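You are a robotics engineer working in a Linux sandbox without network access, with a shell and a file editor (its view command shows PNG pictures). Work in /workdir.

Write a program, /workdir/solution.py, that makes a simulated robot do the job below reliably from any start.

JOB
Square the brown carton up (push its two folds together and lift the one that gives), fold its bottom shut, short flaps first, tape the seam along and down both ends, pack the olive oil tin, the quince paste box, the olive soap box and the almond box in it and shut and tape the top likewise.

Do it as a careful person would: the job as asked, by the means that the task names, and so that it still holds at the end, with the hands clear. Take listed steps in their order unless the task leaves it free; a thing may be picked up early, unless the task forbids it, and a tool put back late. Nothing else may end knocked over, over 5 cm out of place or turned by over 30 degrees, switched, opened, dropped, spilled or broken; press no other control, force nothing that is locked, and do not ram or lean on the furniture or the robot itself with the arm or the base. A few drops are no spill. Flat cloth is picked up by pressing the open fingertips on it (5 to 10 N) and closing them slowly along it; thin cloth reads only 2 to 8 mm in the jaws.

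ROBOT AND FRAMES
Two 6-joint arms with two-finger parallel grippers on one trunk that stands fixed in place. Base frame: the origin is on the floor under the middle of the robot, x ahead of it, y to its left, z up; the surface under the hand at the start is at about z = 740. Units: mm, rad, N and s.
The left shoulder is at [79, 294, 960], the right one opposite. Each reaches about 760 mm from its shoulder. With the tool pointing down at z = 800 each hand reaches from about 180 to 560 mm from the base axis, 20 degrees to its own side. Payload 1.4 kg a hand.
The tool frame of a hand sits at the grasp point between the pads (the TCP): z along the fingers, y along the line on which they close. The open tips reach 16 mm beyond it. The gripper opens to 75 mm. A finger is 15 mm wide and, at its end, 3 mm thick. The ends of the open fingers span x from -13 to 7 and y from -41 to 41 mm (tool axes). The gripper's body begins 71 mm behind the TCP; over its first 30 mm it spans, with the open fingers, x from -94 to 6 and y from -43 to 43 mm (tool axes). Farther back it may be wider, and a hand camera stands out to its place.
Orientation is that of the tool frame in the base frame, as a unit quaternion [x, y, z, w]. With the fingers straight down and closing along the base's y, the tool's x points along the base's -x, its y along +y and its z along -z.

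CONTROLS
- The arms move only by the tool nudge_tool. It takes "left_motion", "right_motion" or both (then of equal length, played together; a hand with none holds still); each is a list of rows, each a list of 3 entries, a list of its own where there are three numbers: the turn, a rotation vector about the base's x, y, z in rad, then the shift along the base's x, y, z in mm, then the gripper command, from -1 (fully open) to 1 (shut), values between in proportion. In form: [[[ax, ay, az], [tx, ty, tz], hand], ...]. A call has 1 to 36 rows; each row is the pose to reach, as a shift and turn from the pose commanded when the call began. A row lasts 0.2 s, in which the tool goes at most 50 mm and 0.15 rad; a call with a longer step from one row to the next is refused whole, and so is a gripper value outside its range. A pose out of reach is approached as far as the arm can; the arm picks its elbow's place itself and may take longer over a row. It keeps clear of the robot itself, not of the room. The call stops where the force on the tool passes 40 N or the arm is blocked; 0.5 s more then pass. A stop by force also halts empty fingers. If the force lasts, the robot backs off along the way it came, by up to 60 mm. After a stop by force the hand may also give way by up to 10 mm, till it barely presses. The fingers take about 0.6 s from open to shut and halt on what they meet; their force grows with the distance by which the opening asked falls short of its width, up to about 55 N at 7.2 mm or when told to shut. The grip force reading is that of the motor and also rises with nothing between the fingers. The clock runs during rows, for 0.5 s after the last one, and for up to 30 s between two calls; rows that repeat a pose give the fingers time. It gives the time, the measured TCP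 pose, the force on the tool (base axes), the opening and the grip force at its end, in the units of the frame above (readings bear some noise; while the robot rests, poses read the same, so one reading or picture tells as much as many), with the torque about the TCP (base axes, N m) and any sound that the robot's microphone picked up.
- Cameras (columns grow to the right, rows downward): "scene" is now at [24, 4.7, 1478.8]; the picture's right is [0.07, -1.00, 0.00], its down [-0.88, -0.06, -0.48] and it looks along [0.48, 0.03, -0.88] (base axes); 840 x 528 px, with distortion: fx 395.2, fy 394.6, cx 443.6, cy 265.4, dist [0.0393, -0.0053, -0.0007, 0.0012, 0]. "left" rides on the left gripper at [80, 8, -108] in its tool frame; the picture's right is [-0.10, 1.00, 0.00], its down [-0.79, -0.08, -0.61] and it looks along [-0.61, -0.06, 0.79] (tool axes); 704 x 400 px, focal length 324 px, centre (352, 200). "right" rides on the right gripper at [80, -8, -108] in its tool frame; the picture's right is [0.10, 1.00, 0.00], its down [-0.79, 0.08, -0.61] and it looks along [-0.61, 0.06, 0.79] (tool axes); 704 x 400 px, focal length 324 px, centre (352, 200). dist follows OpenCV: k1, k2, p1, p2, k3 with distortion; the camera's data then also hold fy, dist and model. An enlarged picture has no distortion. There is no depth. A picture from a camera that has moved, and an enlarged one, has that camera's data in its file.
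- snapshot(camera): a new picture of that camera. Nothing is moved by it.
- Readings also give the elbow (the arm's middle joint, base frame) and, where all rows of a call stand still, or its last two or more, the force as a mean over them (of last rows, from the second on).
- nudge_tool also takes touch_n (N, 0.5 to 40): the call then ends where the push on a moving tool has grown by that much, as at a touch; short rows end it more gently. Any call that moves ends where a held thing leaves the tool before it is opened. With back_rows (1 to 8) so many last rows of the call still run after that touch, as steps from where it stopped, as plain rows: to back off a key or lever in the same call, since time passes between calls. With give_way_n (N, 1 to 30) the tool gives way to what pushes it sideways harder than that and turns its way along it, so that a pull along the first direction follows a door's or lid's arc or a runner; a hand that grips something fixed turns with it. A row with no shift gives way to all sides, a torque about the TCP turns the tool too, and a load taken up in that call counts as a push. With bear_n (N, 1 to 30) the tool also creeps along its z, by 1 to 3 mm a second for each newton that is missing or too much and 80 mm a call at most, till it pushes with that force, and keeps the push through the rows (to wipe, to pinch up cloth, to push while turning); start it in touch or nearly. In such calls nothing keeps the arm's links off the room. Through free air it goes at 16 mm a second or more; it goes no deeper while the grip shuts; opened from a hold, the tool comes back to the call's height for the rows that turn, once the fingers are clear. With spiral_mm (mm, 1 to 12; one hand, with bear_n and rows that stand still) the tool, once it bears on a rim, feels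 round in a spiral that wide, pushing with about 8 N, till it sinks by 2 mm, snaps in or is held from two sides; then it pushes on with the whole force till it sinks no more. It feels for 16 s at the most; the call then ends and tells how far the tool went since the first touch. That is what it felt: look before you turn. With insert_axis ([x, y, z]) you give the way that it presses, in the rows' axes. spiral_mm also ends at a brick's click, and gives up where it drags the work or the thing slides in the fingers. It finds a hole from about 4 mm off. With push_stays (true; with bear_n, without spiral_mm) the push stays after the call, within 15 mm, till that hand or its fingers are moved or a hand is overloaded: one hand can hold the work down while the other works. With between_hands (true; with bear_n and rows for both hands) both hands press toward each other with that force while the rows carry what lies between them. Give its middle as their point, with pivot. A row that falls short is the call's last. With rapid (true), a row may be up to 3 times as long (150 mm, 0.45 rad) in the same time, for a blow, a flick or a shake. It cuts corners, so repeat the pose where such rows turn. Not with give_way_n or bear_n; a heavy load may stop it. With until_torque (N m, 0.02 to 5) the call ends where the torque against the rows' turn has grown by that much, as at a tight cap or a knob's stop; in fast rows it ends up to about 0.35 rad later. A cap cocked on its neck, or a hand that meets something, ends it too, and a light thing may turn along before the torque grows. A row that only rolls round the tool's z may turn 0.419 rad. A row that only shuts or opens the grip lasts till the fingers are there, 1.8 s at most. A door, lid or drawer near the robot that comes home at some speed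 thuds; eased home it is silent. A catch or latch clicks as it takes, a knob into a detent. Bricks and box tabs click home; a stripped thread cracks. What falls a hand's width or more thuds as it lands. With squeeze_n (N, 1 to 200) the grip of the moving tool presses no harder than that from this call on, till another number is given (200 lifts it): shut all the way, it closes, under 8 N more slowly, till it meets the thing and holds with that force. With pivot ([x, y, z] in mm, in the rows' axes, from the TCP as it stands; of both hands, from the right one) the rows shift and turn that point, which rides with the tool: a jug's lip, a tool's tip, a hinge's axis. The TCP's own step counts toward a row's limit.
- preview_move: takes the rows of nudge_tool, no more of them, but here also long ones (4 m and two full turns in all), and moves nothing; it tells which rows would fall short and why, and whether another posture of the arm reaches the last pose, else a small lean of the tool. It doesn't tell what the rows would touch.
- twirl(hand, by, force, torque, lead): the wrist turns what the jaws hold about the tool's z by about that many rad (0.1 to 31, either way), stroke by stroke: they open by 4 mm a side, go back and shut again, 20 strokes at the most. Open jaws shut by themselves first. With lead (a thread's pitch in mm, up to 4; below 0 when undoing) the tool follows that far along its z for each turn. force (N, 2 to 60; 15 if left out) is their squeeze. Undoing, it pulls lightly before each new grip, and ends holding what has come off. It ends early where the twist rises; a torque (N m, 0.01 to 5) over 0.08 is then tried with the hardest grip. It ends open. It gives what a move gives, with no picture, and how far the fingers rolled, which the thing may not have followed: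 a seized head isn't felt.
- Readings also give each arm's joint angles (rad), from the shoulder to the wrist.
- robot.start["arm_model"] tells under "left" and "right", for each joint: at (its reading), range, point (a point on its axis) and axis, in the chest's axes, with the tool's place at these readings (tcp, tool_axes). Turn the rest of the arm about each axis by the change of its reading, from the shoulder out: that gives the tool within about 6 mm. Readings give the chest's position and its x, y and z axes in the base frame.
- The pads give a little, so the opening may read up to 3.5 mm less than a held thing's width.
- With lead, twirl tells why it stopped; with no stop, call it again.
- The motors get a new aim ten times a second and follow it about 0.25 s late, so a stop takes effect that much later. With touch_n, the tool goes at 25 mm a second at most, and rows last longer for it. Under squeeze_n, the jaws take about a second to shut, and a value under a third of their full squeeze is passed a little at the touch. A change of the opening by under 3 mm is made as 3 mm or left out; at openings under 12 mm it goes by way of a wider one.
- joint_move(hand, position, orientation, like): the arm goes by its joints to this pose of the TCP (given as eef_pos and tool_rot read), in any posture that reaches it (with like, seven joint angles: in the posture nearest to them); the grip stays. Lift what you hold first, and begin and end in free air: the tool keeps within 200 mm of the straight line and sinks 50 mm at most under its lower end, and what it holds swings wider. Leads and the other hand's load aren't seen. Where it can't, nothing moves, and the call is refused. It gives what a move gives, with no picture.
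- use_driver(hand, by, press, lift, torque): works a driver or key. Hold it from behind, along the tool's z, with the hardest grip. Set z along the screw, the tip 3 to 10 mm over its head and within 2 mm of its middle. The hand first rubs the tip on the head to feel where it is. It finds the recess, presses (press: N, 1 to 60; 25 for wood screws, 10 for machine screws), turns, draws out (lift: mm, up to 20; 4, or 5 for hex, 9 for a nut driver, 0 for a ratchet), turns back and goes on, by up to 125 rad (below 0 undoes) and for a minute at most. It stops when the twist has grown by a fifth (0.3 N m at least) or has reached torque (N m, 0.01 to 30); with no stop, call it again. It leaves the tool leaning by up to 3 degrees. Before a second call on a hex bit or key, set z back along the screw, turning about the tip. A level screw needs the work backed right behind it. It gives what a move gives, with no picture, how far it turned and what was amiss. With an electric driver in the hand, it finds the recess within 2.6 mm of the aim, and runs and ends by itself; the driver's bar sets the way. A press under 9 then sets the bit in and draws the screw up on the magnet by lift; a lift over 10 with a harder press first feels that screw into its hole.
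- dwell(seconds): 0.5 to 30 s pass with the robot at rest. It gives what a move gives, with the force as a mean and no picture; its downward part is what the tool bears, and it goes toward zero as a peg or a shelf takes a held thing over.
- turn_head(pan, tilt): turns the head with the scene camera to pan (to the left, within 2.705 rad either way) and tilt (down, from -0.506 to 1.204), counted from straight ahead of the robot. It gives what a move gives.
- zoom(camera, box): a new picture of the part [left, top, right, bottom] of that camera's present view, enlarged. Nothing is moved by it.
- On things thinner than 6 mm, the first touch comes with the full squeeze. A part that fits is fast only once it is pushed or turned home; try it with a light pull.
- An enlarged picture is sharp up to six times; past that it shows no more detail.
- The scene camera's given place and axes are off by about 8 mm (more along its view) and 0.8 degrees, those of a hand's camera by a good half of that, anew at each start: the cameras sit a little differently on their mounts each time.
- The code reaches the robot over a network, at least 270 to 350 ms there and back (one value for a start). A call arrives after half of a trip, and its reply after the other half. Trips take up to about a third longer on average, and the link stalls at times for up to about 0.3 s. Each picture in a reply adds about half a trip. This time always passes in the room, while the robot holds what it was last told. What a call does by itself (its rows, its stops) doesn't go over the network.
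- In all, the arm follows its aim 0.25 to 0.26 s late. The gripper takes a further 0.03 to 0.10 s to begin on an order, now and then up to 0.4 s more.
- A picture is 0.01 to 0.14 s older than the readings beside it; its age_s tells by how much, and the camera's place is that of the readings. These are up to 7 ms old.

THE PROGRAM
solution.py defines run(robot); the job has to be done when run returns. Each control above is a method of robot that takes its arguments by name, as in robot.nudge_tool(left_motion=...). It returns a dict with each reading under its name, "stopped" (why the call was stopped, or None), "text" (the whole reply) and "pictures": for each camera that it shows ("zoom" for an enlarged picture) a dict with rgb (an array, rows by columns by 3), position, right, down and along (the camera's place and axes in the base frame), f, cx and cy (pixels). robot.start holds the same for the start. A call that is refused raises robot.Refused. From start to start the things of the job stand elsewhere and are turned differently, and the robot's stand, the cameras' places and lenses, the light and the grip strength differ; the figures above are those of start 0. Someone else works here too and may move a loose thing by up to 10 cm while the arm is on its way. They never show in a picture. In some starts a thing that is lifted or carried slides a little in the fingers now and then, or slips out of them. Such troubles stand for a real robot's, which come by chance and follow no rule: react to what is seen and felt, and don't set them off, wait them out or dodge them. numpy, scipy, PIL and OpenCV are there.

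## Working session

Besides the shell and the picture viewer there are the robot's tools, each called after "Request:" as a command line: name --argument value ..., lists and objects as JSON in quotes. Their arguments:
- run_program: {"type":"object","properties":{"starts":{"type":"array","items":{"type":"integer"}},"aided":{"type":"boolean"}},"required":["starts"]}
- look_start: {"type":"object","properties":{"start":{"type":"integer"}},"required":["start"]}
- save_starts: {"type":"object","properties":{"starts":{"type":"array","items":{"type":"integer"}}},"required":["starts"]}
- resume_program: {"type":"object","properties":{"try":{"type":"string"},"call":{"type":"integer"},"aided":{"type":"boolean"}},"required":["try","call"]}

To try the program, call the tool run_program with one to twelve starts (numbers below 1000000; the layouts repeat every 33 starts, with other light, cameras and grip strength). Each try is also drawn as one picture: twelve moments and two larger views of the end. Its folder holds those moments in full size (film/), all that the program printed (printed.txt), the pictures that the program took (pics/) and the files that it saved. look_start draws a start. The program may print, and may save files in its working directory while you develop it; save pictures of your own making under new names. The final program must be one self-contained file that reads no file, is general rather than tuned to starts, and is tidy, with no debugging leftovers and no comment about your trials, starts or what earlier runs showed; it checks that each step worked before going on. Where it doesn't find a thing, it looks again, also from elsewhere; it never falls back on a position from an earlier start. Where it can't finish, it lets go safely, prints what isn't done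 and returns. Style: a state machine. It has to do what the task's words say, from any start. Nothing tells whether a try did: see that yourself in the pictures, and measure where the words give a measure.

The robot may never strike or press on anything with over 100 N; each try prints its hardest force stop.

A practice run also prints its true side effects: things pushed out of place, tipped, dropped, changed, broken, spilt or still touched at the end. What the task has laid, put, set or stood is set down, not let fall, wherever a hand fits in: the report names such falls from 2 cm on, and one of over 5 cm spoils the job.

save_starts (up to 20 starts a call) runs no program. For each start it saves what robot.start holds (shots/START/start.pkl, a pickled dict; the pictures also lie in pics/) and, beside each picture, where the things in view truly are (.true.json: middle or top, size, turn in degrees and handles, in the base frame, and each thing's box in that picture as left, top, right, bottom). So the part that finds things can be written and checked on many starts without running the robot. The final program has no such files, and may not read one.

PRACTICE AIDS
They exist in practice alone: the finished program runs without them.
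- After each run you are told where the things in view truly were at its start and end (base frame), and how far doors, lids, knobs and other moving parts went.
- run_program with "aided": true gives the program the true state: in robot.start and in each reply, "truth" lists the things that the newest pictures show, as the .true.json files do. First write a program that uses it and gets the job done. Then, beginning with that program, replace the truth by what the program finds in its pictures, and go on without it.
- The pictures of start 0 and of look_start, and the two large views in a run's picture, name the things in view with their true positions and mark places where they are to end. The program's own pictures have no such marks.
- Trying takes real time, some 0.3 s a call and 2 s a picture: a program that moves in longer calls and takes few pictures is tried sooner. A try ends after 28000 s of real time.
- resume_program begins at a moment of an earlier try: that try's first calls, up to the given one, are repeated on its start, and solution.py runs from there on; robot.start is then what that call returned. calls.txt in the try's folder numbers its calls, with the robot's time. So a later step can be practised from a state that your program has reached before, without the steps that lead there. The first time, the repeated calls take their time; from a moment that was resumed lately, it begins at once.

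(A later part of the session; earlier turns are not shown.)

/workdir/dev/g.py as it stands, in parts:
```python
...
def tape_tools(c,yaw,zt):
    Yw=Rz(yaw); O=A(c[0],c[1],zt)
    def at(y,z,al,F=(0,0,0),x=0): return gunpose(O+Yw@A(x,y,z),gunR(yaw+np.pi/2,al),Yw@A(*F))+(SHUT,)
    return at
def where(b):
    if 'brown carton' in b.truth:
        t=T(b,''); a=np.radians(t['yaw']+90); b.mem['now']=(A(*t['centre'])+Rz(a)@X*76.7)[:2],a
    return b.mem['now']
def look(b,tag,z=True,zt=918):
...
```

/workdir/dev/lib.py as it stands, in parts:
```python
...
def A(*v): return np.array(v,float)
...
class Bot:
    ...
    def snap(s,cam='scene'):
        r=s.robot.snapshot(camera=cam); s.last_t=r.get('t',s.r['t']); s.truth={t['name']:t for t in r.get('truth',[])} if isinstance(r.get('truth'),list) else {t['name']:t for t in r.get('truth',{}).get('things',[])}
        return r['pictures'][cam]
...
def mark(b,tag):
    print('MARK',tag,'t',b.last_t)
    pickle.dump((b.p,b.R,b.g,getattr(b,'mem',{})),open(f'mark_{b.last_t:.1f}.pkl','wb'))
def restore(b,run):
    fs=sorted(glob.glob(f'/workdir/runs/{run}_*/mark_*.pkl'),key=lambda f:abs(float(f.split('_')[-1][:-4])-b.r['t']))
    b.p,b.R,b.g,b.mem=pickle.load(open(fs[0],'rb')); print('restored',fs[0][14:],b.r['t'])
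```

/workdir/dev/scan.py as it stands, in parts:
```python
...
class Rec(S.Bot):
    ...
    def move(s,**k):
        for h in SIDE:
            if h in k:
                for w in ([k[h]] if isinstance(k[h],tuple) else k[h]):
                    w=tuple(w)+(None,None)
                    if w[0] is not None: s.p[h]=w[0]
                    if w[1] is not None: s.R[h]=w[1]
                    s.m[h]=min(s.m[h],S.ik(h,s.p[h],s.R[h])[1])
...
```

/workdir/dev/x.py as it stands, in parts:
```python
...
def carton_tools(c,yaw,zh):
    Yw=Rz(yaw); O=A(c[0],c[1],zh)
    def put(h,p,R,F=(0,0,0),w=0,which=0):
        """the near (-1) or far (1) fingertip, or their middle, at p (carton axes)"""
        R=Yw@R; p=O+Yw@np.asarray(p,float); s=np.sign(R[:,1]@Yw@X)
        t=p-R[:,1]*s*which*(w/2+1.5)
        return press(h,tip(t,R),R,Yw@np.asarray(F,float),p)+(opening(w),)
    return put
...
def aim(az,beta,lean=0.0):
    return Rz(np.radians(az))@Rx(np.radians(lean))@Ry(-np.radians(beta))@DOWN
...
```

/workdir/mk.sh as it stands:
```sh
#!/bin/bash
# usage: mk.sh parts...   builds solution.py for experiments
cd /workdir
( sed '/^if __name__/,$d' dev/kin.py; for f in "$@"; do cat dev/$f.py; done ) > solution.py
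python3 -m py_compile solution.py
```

Request:
resume_program --try "069_start24" --call 122 --aided true

```text
start 24: the program ran to its end; ended at 296 s after 23 calls; force stops 0; side effects: parcel gun is still touched; picture: runs/070_start24/film.png
truly, at the start (base frame, mm): brown carton middle [476.0, -173.0, 742.0], turned -91.0 degrees; olive oil tin middle [433.0, 90.0, 759.0], turned -55.0 degrees; brown carton inside top [431.0, -172.0, 818.0], turned -91.0 degrees; quince paste box middle [453.0, 250.0, 756.0], turned -12.0 degrees; olive soap box middle [578.0, 66.0, 755.0], turned 79.0 degrees; almond box middle [581.0, 227.0, 759.0], turned -165.0 degrees; brown carton left bottom flap middle [391.0, -136.0, 748.0], turned to 0.0 degrees (shut 90.0, open 0.0); brown carton front bottom flap middle [387.0, -171.0, 742.0], turned to 0.0 degrees (shut 90.0, open 0.0); brown carton left wall middle [476.0, -137.0, 748.0], turned to 2.0 degrees (shut 90.0, open 0.0); brown carton back bottom flap middle [385.0, -321.0, 751.0], turned to 0.0 degrees (shut 90.0, open 0.0); brown carton back wall middle [474.0, -322.0, 751.0], turned to 178.0 degrees (shut 90.0, open 0.0); brown carton left top flap middle [561.0, -138.0, 748.0], turned to 0.0 degrees (shut 90.0, open 0.0); brown carton front top flap middle [565.0, -174.0, 742.0], turned to 0.0 degrees (shut 90.0, open 0.0); brown carton back top flap middle [563.0, -323.0, 751.0], turned to 0.0 degrees (shut 90.0, open 0.0); green tape gun middle [520.0, -512.0, 769.0], turned 15.0 degrees
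truly, at the end (base frame, mm): brown carton middle [439.0, -173.0, 866.0], turned -41.0 degrees; olive oil tin middle [346.0, 324.0, 759.0], turned -56.0 degrees; brown carton inside top [489.0, -115.0, 911.0], turned -41.0 degrees; quince paste box middle [453.0, 250.0, 756.0], turned -12.0 degrees; olive soap box middle [601.0, 222.0, 755.0], turned 41.0 degrees; almond box middle [595.0, 291.0, 759.0], turned -165.0 degrees; green tape gun middle [542.0, -166.0, 1187.0], turned -28.0 degrees; brown carton left bottom flap middle [435.0, -70.0, 910.0], turned to 94.2 degrees (shut 90.0, open 0.0); brown carton left wall middle [407.0, -44.0, 866.0], turned to 87.4 degrees (shut 90.0, open 0.0); brown carton back bottom flap middle [519.0, -90.0, 917.0], turned to 90.3 degrees (shut 90.0, open 0.0); brown carton back wall middle [544.0, -61.0, 866.0], turned to 92.6 degrees (shut 90.0, open 0.0); brown carton left top flap middle [407.0, -44.0, 782.0], turned to 0.0 degrees (shut 90.0, open 0.0); brown carton front bottom flap middle [464.0, -144.0, 917.0], turned to 90.4 degrees (shut 90.0, open 0.0); brown carton right bottom flap middle [549.0, -164.0, 911.0], turned to 92.8 degrees (shut 90.0, open 0.0); brown carton right wall middle [577.0, -190.0, 866.0], turned to 87.4 degrees (shut 90.0, open 0.0); brown carton front top flap middle [439.0, -173.0, 778.0], turned to 0.1 degrees (shut 90.0, open 0.0)
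truly, parts that move: brown carton left bottom flap turns from 90 (shut) to 0 (open) degrees: 0 at the start, 0 to 94.5 on the way, 94.2 at the end; brown carton front bottom flap turns from 90 (shut) to 0 (open) degrees: 0 at the start, 0 to 90.4 on the way, 90.4 at the end; brown carton left wall turns from 90 (shut) to 0 (open) degrees: 2 at the start, 2 to 87.4 on the way, 87.4 at the end; brown carton back bottom flap turns from 90 (shut) to 0 (open) degrees: 0 at the start, 0 to 90.4 on the way, 90.3 at the end; brown carton back wall turns from 90 (shut) to 0 (open) degrees: 178 at the start, 92.6 to 178 on the way, 92.6 at the end; brown carton left top flap turns from 90 (shut) to 0 (open) degrees: 0 at the start, 0 to 0 on the way, 0 at the end; brown carton front top flap turns from 90 (shut) to 0 (open) degrees: 0 at the start, 0 to 0.5 on the way, 0.1 at the end; brown carton back top flap turns from 90 (shut) to 0 (open) degrees: 0 at the start, 0 to 1.6 on the way, 1.6 at the end
```

```bash
cd /workdir; ./lg 54 | grep -v '^     c\[xx' | tail -42 | cut -c1-150; ./pm 2 2 780 'zoom'; tail -3 runs/070*/calls.txt
```

```text
/workdir/runs/070_start24
restored 069_start24/mark_264.6.pkl 265.4
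edge t268 roller[339.9  41.3 908.5] al41.0 k[64.4 76.5 -0.6] F[ 0.1 -3.5 -3.5] T[ 1.6  1.9 -0.2] w21.8
     c[384.0, -123.0, 866.0] y-44.0 t90 lbf=94 bbf=90 bw=93 lw=87 fbf=90 rbf=93 ltf=0 rw=87 ftf=0
    gun [  6.1 141.6 -12.9] 39 89 off [-4.8 -4.2 -3.4] L [-0.6 -1.3 12.8] R [-2.4 -2.5 -3.5]
  >> ['heard: rip']
wall t271 roller[361.   -7.2 916.1] al31.4 k[73.  68.2 -3.3] F[ 0.6  1.  -2.5] T[3.5 2.6 0.8] w21.8
     c[414.0, -149.0, 866.0] y-40.0 t90 lw=87 lbf=94 ltf=0 bw=93 bbf=90 fbf=90 ftf=0 rbf=93 rw=87
    gun [-10.1 127.7  -3.6] 29 87 off [-8.  -4.1 -1.8] L [-0.8 -0.5  1. ] R [ 1.2  0.2 -2.5]
down t274 roller[359.7 -23.8 863.2] al28.9 k[74.8 66.  -6.6] F[-1.2  0.5 -2.5] T[2.1 2.1 0. ] w21.8
     c[418.0, -154.0, 866.0] y-40.0 t90 lw=87 lbf=94 ltf=0 bw=93 bbf=90 fbf=90 ftf=0 rbf=93 rw=87
    gun [-18.4 126.9 -56.1] 27 86 off [-4.  -1.5 -1.4] L [-1.1  0.9  0.6] R [-0.4  1.2 -2.5]
MARK down t 273.7
cut t276 roller[367.4 -22.9 866.5] al37.8 k[75.2 65.8 -3.9] F[ 0.1  1.7 -5.6] T[ 2.1  1.4 -0.6] w21.8
     c[422.0, -158.0, 866.0] y-39.0 t90 lw=87 lbf=94 ltf=0 bw=93 bbf=90 fbf=90 ftf=0 rbf=93 rw=87
    gun [-11.1 127.6 -54.4] 36 87 off [-5.   0.2 -3. ] L [-1.   0.7  0.3] R [ 1.4  1.  -5.6]
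cut t278 roller[371.2 -21.4 865.2] al47.9 k[75.3 65.8 -2.9] F[ 1.1  3.4 -4. ] T[ 2.2  0.7 -0.1] w21.8
     c[424.0, -159.0, 866.0] y-39.0 t90 lw=87 lbf=94 ltf=0 bw=93 bbf=90 fbf=90 ftf=0 rbf=93 rw=87
    gun [ -7.  127.6 -56.4] 47 88 off [-4.1 -0.1 -3.7] L [-1.2  0.8 -0.1] R [ 3.3  1.3 -4. ]
  >> ['heard: snap']
cut t280 roller[378.5 -17.1 864.1] al58.2 k[75.1 66.1 -0.9] F[ 0.2  3.7 -3.1] T[ 2.   0.8 -0.5] w21.8
     c[431.0, -165.0, 866.0] y-40.0 t90 lw=87 lbf=94 bw=93 bbf=90 fbf=90 ftf=0 rbf=93 rw=87
    gun [ -2.3 136.4 -57. ] 57 89 off [-5.2  1.1 -3.1] L [ 0.1 -0.6  0.3] R [ 3.   2.2 -3.1]
cut t283 roller[384.  -12.2 865.1] al68.1 k[75.1 66.   1.2] F[ 0.   2.  -3.2] T[2.  0.3 0. ] w21.8
     c[439.0, -173.0, 866.0] y-41.0 t90 lw=87 lbf=94 ltf=0 bw=93 bbf=90 fbf=90 ftf=0 rbf=93 rw=87
    gun [  3.1 149.  -56.6] 68 90 off [-5.5  1.9 -3.7] L [-0.1  1.3 -0.2] R [ 1.5  1.3 -3.2]
off t286 roller[333.1  39.4 857.2] al70.7 k[68.7 72.6  1.1] F[-0.6 -3.1 -4.4] T[1.4 0.7 0.1] w21.8
     c[439.0, -173.0, 866.0] y-41.0 t90 lw=87 lbf=94 bw=93 bbf=90 fbf=90 ftf=0 rbf=93 rw=87
    gun [  7.  215.7 -65.6] 70 90 off [-7.1 -3.5 -4.8] L [-0.2  2.1  0.1] R [-2.7 -1.6 -4.4]
away t291 roller[ 516.3 -132.4 1046.8] al85.0 k[69.6 71.8  2.5] F[-5.  -0.4 -8.5] T[ 0.8 -0.5  0.3] w21.8
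     c[439.0, -173.0, 866.0] y-41.0 t90 lw=87 lbf=94 ltf=0 bw=93 bbf=90 fbf=90 ftf=0 rbf=93 rw=87
    gun [  1.1 -28.4 127.4] 86 91 off [-3.6  3.3 -1.4] L [-1.8  1.1  0.1] R [-3.6  3.5 -8.5]
free t295 roller[ 516.5 -132.7 1047. ] al85.1 k[69.7 71.7  2.6] F[-3.8 -0.3 -8. ] T[ 0.8  0.2 -0.5] w21.8
     c[439.0, -173.0, 866.0] y-41.0 t90 lbf=94 lw=87 bbf=90 bw=93 ltf=0 fbf=90 rbf=93 rw=87 ftf=0
    gun [  1.1 -28.7 128.3] 86 91 off [-3.5  3.3 -0.7] L [-0.2 -0.3 -1.4] R [-2.7  2.7 -8. ]
MARK taped t 294.8
143 294.8 s nudge_tool
144 295.1 s snapshot
145 295.5 s zoom
```

View /workdir/m.png

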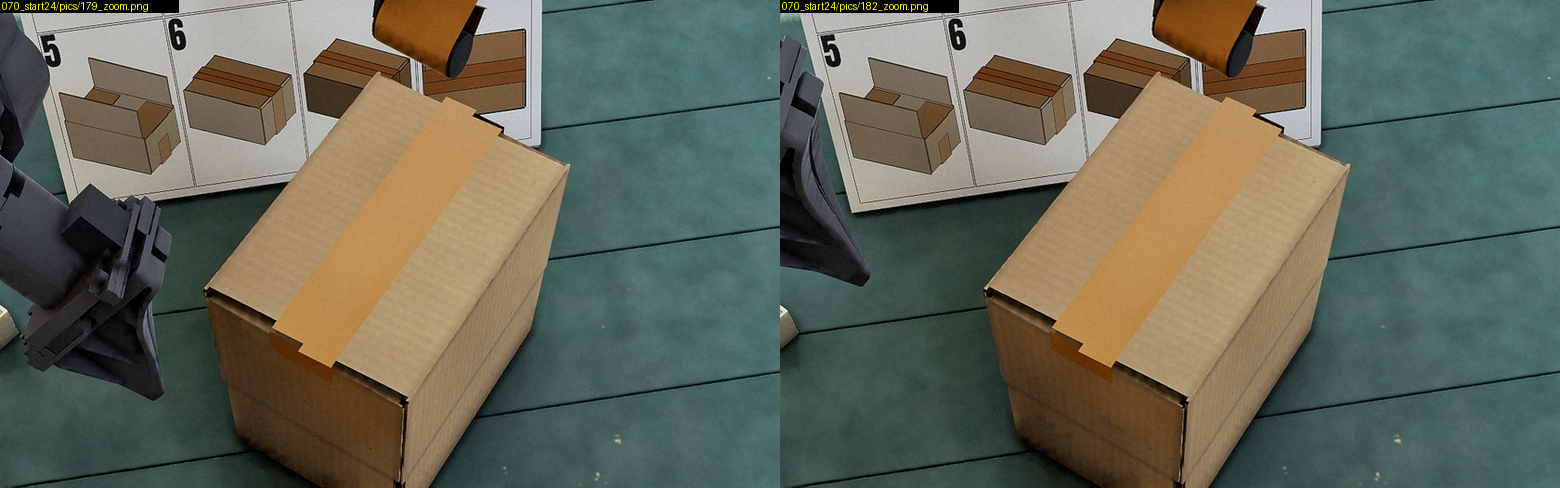

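```bash
cd /workdir; grep -n " 249\.\| 250\." runs/069_start24/calls.txt; cat > dev/e2.py <<'E'
def run(robot):
    b=Bot(robot); restore(b,'069'); b.snap(); c,yaw=where(b)
    put=carton_tools(c,yaw,916.5)
    def hold(y,Fy=0,F=14,z=4): return put('left',A(0,y,z),aim(-90,45),(0,-Fy,-F),75)
    def side(y,Fy=0,F=14,z=4,x=10): return put('left',A(x,y,z),aim(-150,45),(0,-Fy,-F),0)
    at0=tape_tools(c,yaw,918)
    def at(y,z,al,F=(0,0,0)): return at0(y,z,al,F,x=0)
    b.move(right=at(-50,12,74,(0,2,-11)),left=[hold(75,0,0),hold(100,0,0,40),side(60,0,0,45,100),side(0,0,0,45,100)],speed=120,hold=1)
    b.move(right=[at(10,12,56,(0,2,-11)),at(62,12,42,(0,2,-11))],speed=50,hold=1); look(b,'top')
    b.move(left=[side(0,0,0,35),side(0,0,0,10),side(0,0,14)],speed=100,hold=1); look(b,'side'); mark(b,'side')
    b.move(right=at(95,14,38,(0,2,-7)),speed=50,hold=1); look(b,'top',0)
    b.move(right=[at(106,14,38,(0,2,-5)),at(120,8,36,(0,2,-3))],speed=50,hold=1); look(b,'edge',0)
    b.move(right=[at(130,-15,36,(0,0,-2)),at(129,-20,36,(0,-5,-2))],left=[side(0),side(0,-3)],speed=50,hold=1); look(b,'wall',0)
    b.move(right=at(129,-70,36,(0,-5,-2)),speed=50,hold=1); look(b,'down',0); mark(b,'down')
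    for al in (48,56,64):
        b.move(right=at(129,-70,al,(0,-5,0)),speed=50,hold=1); look(b,'cut',0)
    b.move(right=at(150,-65,64),left=side(0),speed=50,hold=1); look(b,'off',0)
    b.move(left=[side(0,0,0),side(0,0,0,50,100)],speed=100,hold=1)
    b.move(right=[at(180,40,70),at(100,120,80),at(-100,120,85)],speed=120,hold=1); look(b,'away'); mark(b,'taped')
E
./mk.sh head lib x g e2
```

```text
111:111 249.4 s nudge_tool
112:112 249.6 s snapshot
113:113 250.1 s zoom
```

```bash
cd /workdir; ls; ls dev; cat dev/e2.py; wc -l dev/*.py
```

```text
__pycache__
cm
dev
lg
m.png
mk.sh
montage.py
pics
pm
runs
shots
solution.py
start0
zc
camerr.py
col.py
dry.py
e1.py
e2.py
e3.py
e4.py
e5.py
g.py
head.py
kin.py
lib.py
many.py
reach1.py
scan.py
sim.py
t1.py
t2.py
tp.py
tp2.py
vis.py
x.py
def run(robot):
    b=Bot(robot); restore(b,'069'); b.snap(); c,yaw=where(b)
    put=carton_tools(c,yaw,916.5)
    def hold(y,Fy=0,F=14,z=4): return put('left',A(0,y,z),aim(-90,45),(0,-Fy,-F),75)
    def side(y,Fy=0,F=14,z=4,x=10): return put('left',A(x,y,z),aim(-150,45),(0,-Fy,-F),0)
    at0=tape_tools(c,yaw,918)
    def at(y,z,al,F=(0,0,0)): return at0(y,z,al,F,x=0)
    b.move(right=at(-50,12,74,(0,2,-11)),left=[hold(75,0,0),hold(100,0,0,40),side(60,0,0,45,100),side(0,0,0,45,100)],speed=120,hold=1)
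    b.move(right=[at(10,12,56,(0,2,-11)),at(62,12,42,(0,2,-11))],speed=50,hold=1); look(b,'top')
    b.move(left=[side(0,0,0,35),side(0,0,0,10),side(0,0,14)],speed=100,hold=1); look(b,'side'); mark(b,'side')
    b.move(right=at(95,14,38,(0,2,-7)),speed=50,hold=1); look(b,'top',0)
    b.move(right=[at(106,14,38,(0,2,-5)),at(120,8,36,(0,2,-3))],speed=50,hold=1); look(b,'edge',0)
    b.move(right=[at(130,-15,36,(0,0,-2)),at(129,-20,36,(0,-5,-2))],left=[side(0),side(0,-3)],speed=50,hold=1); look(b,'wall',0)
    b.move(right=at(129,-70,36,(0,-5,-2)),speed=50,hold=1); look(b,'down',0); mark(b,'down')
    for al in (48,56,64):
        b.move(right=at(129,-70,al,(0,-5,0)),speed=50,hold=1); look(b,'cut',0)
    b.move(right=at(150,-65,64),left=side(0),speed=50,hold=1); look(b,'off',0)
    b.move(left=[side(0,0,0),side(0,0,0,50,100)],speed=100,hold=1)
    b.move(right=[at(180,40,70),at(100,120,80),at(-100,120,85)],speed=120,hold=1); look(b,'away'); mark(b,'taped')
   21 dev/camerr.py
   25 dev/col.py
   26 dev/dry.py
   38 dev/e1.py
   19 dev/e2.py
   16 dev/e3.py
   12 dev/e4.py
    8 dev/e5.py
   69 dev/g.py
   38 dev/head.py
   66 dev/kin.py
  104 dev/lib.py
   22 dev/many.py
   20 dev/reach1.py
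   24 dev/scan.py
  158 dev/sim.py
   15 dev/t1.py
   18 dev/t2.py
   17 dev/tp.py
   26 dev/tp2.py
   25 dev/vis.py
  204 dev/x.py
  971 total
```

```bash
cd /workdir; cat dev/head.py dev/kin.py dev/lib.py; cat mk.sh lg pm
```

```text
import json, os, time
def proj(p,X):
    d=np.array(X,float)-np.array(p['position'])
    z=d@np.array(p['along'])
    return p['cx']+p['f']*(d@np.array(p['right']))/z, p['cy']+p['f']*(d@np.array(p['down']))/z
def zoomat(robot,cam,p,X,w):
    u,v=proj(p,X)
    H,W=p['rgb'].shape[:2]
    h=w*H/W
    u=min(max(u,w/2),W-w/2); v=min(max(v,h/2),H-h/2)
    return robot.zoom(camera=cam,box=[int(u-w/2),int(v-h/2),int(u+w/2),int(v+h/2)])
def quat(R): return [float(v) for v in Ro.from_matrix(R).as_quat()]
def jm(robot,hand,p,R):
    print('jm',hand,p,ik(hand,p,R))
    return robot.joint_move(hand=hand,position=[float(v) for v in p],orientation=quat(R))
def camrot(hand):
    s=SIDE[hand]
    a=np.array([-0.61,-0.06*s,0.79]);a/=np.linalg.norm(a)
    r=np.array([-0.10*s,1.0,0.0]);r-=a*(r@a);r/=np.linalg.norm(r)
    return np.array([r,np.cross(a,r),a]).T, np.array([80,8*s,-108.])
def viewpose(hand,eye,target,zmin=830):
    """tool pose with the camera at eye looking at target (target in upper part of the picture)"""
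    C,t=camrot(hand)
    eye=np.array(eye,float);a=np.array(target,float)-eye;a/=np.linalg.norm(a)
    best=None
    for roll in np.arange(0,6.28,0.1):
      for off in [0.15,0.3]:
        F=frame(a,x=[0.3,0.2,0.9])@Rz(roll)@Rx(-off)
        R=F@C.T;p=eye-R@t
        q,m=ik(hand,p,R)
        if q is None: continue
        pts=[p+R@v for v in ([0,41,16],[0,-41,16],[-94,43,-71],[-94,-43,-71],[100,0,-110],[-80,0,-200])]
        if min(v[2] for v in pts)<zmin: continue
        if best is None or m>best[0]: best=(m,p,R)
    return best
import builtins
def print(*a):
    with open('log.txt','a') as f: builtins.print(*a,file=f)
import numpy as np
from scipy.spatial.transform import Rotation as Ro
SIDE={'left':1.0,'right':-1.0}
LO=np.array([-2.583,-1.536,0.035,-1.536,0.035,-2.059]); HI=np.array([3.019,2.059,3.054,1.536,3.107,2.059])
L1=264.0; L2=np.hypot(245,60); BEND=np.arctan2(60,245); L3=74.0
def Rz(a): c,s=np.cos(a),np.sin(a); return np.array([[c,-s,0],[s,c,0],[0,0,1.]])
def Ry(a): c,s=np.cos(a),np.sin(a); return np.array([[c,0,s],[0,1.,0],[-s,0,c]])
def Rx(a): c,s=np.cos(a),np.sin(a); return np.array([[1.,0,0],[0,c,-s],[0,s,c]])
def fk(hand,q):
    """q: six joints. returns tcp,R,points (shoulder, elbow, wrist pitch, wrist centre)"""
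    sg=-SIDE[hand]
    A=Rz(sg*q[0]); S=np.array([60,300*SIDE[hand],960.])+A@[20,0,0]
    E=S+A@Ry(q[1])@[0,0,L1]
    W4=E+A@Ry(q[1]+q[2]-BEND)@[0,0,L2]
    B=A@Ry(q[1]+q[2]+q[3])
    W=W4+B@[0,0,L3]
    R=B@Rx(sg*(q[4]-np.pi/2))@Rz(sg*q[5])
    return W+R@[44,0,166.3],R,[S,E,W4,W]
def ik(hand,p,R):
    """returns q, margin (rad; <0 out of range)"""
    sg=-SIDE[hand]
    W=np.asarray(p,float)-R@[44,0,166.3]
    d=W-[60,300*SIDE[hand],960.]
    psi=np.arctan2(d[1],d[0])
    M=Rz(-psi)@R
    z=M[:,2]
    phi=np.arctan2(z[0],z[2])
    if phi<-1.0: phi+=2*np.pi
    yaw=-np.arcsin(np.clip(z[1],-1,1))
    N=Rx(-yaw)@Ry(-phi)@M
    roll=np.arctan2(N[1,0],N[0,0])
    r=np.hypot(d[0],d[1])-20-L3*np.sin(phi); h=d[2]-L3*np.cos(phi)
    D=np.hypot(r,h)
    c=(D*D-L1*L1-L2*L2)/(2*L1*L2)
    if c>1: return None,-(D-L1-L2)/100-0.01
    g=np.arccos(max(c,-1))
    q2=np.arctan2(r,h)-np.arctan2(L2*np.sin(g),L1+L2*np.cos(g))
    q3=g+BEND
    q=np.array([sg*psi,q2,q3,phi-q2-q3,sg*yaw+np.pi/2,sg*roll])
    return q,min(np.min(q-LO),np.min(HI-q),g)
def frame(z,y=None,x=None):
    z=np.array(z,float);z/=np.linalg.norm(z)
    if y is not None:
        y=np.array(y,float);y=y-z*(y@z);y/=np.linalg.norm(y);x=np.cross(y,z)
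    else:
        x=np.array(x,float);x=x-z*(x@z);x/=np.linalg.norm(x);y=np.cross(z,x)
    return np.array([x,y,z]).T
DOWN=frame([0,0,-1],[0,1,0])
if __name__=='__main__':
    import pickle
    np.set_printoptions(suppress=True,precision=3,linewidth=150)
    for i in [0,1,15]:
        s=pickle.load(open(f'shots/{i}/start.pkl','rb'))
        for h in ['left','right']:
            m=s['arm_model'][h]
            q=np.delete(m['at'],2)
            p,R,_=fk(h,q)
            print(p-np.array(m['tcp'])-[0,0,960],np.abs(R.T-m['tool_axes']).max(),ik(h,p,R)[0]-q)
            # random check against product of exponentials
            q=LO+(HI-LO)*np.random.rand(6)
            Rr=np.eye(3);t=np.zeros(3)
            for pp,a,q0,qi in zip(m['point'],m['axis'],m['at'],np.insert(q,2,0)):
                Ri=Ro.from_rotvec(np.array(a)*(qi-q0)).as_matrix(); t=Rr@(pp-Ri@pp)+t;Rr=Rr@Ri
            p,R,_=fk(h,q)
            print('  ',p-(Rr@m['tcp']+t)-[0,0,960],np.abs(R-Rr@np.array(m['tool_axes']).T).max())
    print(ik('right',[150,-100,1050],DOWN))
np.set_printoptions(suppress=True,precision=1,linewidth=170)
TABLE=740.0
OPEN,SHUT=-1.0,1.0
def A(*v): return np.array(v,float)
def unit(v): v=np.asarray(v,float); return v/np.linalg.norm(v)
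def rot(axis,a): return Ro.from_rotvec(unit(axis)*a).as_matrix()
def rvec(R): return Ro.from_matrix(R).as_rotvec()
def opening(mm): return float(np.clip(1-2*mm/75.0,-1,1))
class Bot:
    def __init__(s,robot):
        s.robot=robot; s.r=robot.start; s.p={}; s.R={}; s.g={}
        for h in SIDE:
            s.sync(h); s.g[h]=opening(s.r[h+'_grip_width'])
            if s.r[h+'_grip_force']>5: s.g[h]=SHUT
    def pos(s,h): return A(*s.r[h+'_eef_pos'])
    def ori(s,h): return Ro.from_quat(s.r[h+'_tool_rot']).as_matrix()
    def force(s,h): return A(*s.r.get(h+'_mean force',s.r[h+'_contact_force']))
    def width(s,h): return s.r[h+'_grip_width']
    def joints(s,h): return np.delete(s.r[h+'_joint angles'],2)
    def sync(s,h): s.p[h]=s.pos(h); s.R[h]=s.ori(h)
    def jump(s,h,p,R):
        s.r=s.robot.joint_move(hand=h,position=[float(v) for v in p],orientation=quat(R))
        s.p[h]=A(*p); s.R[h]=R
        if s.r['stopped']: s.sync(h); print('jump stopped',s.r['stopped'])
    def move(s,speed=150,turn=0.6,hold=0,**kw):
        """left=/right= lists of (p,R,grip) waypoints"""
        paths={h:kw.pop(h) for h in SIDE if h in kw}
        paths={h:([w] if isinstance(w,tuple) else w) for h,w in paths.items()}
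        cur={h:(s.p[h],s.R[h],s.g[h]) for h in paths}; rows={h:[] for h in paths}
        for k in range(max(len(w) for w in paths.values())):
            nxt={};n=1
            for h,w in paths.items():
                t=tuple(w[min(k,len(w)-1)])+(None,None)
                nxt[h]=tuple(cur[h][i] if t[i] is None else t[i] for i in range(3))
                n=max(n,np.linalg.norm(nxt[h][0]-cur[h][0])/min(speed*0.2,49),np.linalg.norm(rvec(nxt[h][1]@cur[h][1].T))/min(turn*0.2,0.147))
            n=int(np.ceil(n-1e-6))
            for h in paths:
                v=rvec(nxt[h][1]@cur[h][1].T)
                for i in range(1,n+1):
                    rows[h].append((cur[h][0]+(nxt[h][0]-cur[h][0])*i/n,Ro.from_rotvec(v*i/n).as_matrix()@cur[h][1],nxt[h][2]))
            cur=nxt
        for h in rows: rows[h]+=[rows[h][-1]]*hold
        for h in rows:
            m=min(ik(h,w[0],w[1])[1] for w in rows[h])
            if m<0.02: print('!! reach',h,round(m,2),rows[h][-1][0])
        n=len(next(iter(rows.values())))
        for i in range(0,n,36):
            args={h+'_motion':[[rvec(R@s.R[h].T).tolist(),(p-s.p[h]).tolist(),float(g)] for p,R,g in w[i:i+36]] for h,w in rows.items()}
            s.r=s.robot.nudge_tool(**args,**kw)
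            for h,w in rows.items(): s.p[h],s.R[h],s.g[h]=w[i:i+36][-1]
            extra=[l for l in s.r['text'].split('\n') if not l.startswith(('stops so','t:','left_','right_','chest','head pan','left joints','right joints'))]
            if extra: print('  >>',[e[:100] if 'reach' not in e else e for e in extra])
            pass
            if s.r['stopped']:
                for h in SIDE: s.sync(h)
                return s.r['stopped']
    def settle(s,n=2,tol=2.0,**want):
        for _ in range(n):
            e={h:(w[0]-s.pos(h),w[1]@s.ori(h).T) for h,w in want.items()}
            if max(np.linalg.norm(d) for d,_ in e.values())<tol: return
            s.move(**{h:(s.p[h]+d,D@s.R[h]) for h,(d,D) in e.items()},hold=1)
    def show(s,tag,*hs):
        for h in hs or SIDE:
            print(f"{tag} t{s.r['t']:.0f} {h[0]} p{s.pos(h)} e{s.pos(h)-s.p[h]} a{np.degrees(rvec(s.ori(h)@s.R[h].T))} F{s.force(h)} w{s.width(h)}")
    def snap(s,cam='scene'):
        r=s.robot.snapshot(camera=cam); s.last_t=r.get('t',s.r['t']); s.truth={t['name']:t for t in r.get('truth',[])} if isinstance(r.get('truth'),list) else {t['name']:t for t in r.get('truth',{}).get('things',[])}
        return r['pictures'][cam]
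    def carton(s,tag=''):
        o=[]
        for n,t in s.truth.items():
            if n=='brown carton': o.insert(0,f"c{t['centre']} y{t['yaw']} t{t['tilt']}")
            elif 'now' in t: o.append(''.join(w[0] for w in n.split()[2:])+f"={t['now']:.0f}")
        print('   ',tag,' '.join(o))
def tip(p,R,d=16): return np.asarray(p,float)-R[:,2]*d
def jac(hand,q):
    p,R,_=fk(hand,q); J=np.zeros((6,6))
    for i in range(6):
        d=np.zeros(6); d[i]=1e-5
        p2,R2,_=fk(hand,q+d); J[:3,i]=(p2-p)/1e-2; J[3:,i]=rvec(R2@R.T)/1e-5
    return J
def lagrec(b):
    with open('lag.jsonl','a') as f:
        for h in SIDE:
            q=ik(h,b.p[h],b.R[h])[0]
            if q is not None: f.write(json.dumps([h,q.tolist(),b.joints(h).tolist(),b.force(h).tolist(),b.r[h+'_torque']])+'\n')
STIFF=np.array([80,80,80,10,10,10.])
def press(hand,p,R,F,at=None):
    """commanded pose that makes the tool at (p,R) push with F at the point `at` (default: the fingertips)"""
    q,m=ik(hand,p,R)
    assert q is not None,(hand,p,R)
    arm=(R[:,2]*14 if at is None else np.asarray(at)-p)/1000
    F=np.asarray(F,float)
    return fk(hand,q+jac(hand,q).T@np.r_[F,np.cross(arm,F)]/STIFF)[:2]
import pickle, glob
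class Counted:
    """dev only: counts calls and stores the commanded pose so that a resumed try knows it"""
    def __init__(s,robot): s._r=robot; s.start=robot.start; s.Refused=robot.Refused
    def __getattr__(s,n): return getattr(s._r,n)
def mark(b,tag):
    print('MARK',tag,'t',b.last_t)
    pickle.dump((b.p,b.R,b.g,getattr(b,'mem',{})),open(f'mark_{b.last_t:.1f}.pkl','wb'))
def restore(b,run):
    fs=sorted(glob.glob(f'/workdir/runs/{run}_*/mark_*.pkl'),key=lambda f:abs(float(f.split('_')[-1][:-4])-b.r['t']))
    b.p,b.R,b.g,b.mem=pickle.load(open(fs[0],'rb')); print('restored',fs[0][14:],b.r['t'])
#!/bin/bash
# usage: mk.sh parts...   builds solution.py for experiments
cd /workdir
( sed '/^if __name__/,$d' dev/kin.py; for f in "$@"; do cat dev/$f.py; done ) > solution.py
python3 -m py_compile solution.py
#!/bin/bash
d=$(ls -d /workdir/runs/* | tail -1); echo $d; cat $d/log.txt | cut -c1-220 | tail -${1:-60}
#!/bin/bash
# pm n cols width [pattern]: montage of last n pictures of last run
d=$(ls -d /workdir/runs/* | tail -1); python3 /workdir/montage.py /workdir/m.png ${2:-3} ${3:-520} $(ls $d/pics/*.png | grep -v 000_ | grep "${4:-png}" | tail -${1:-9})
```

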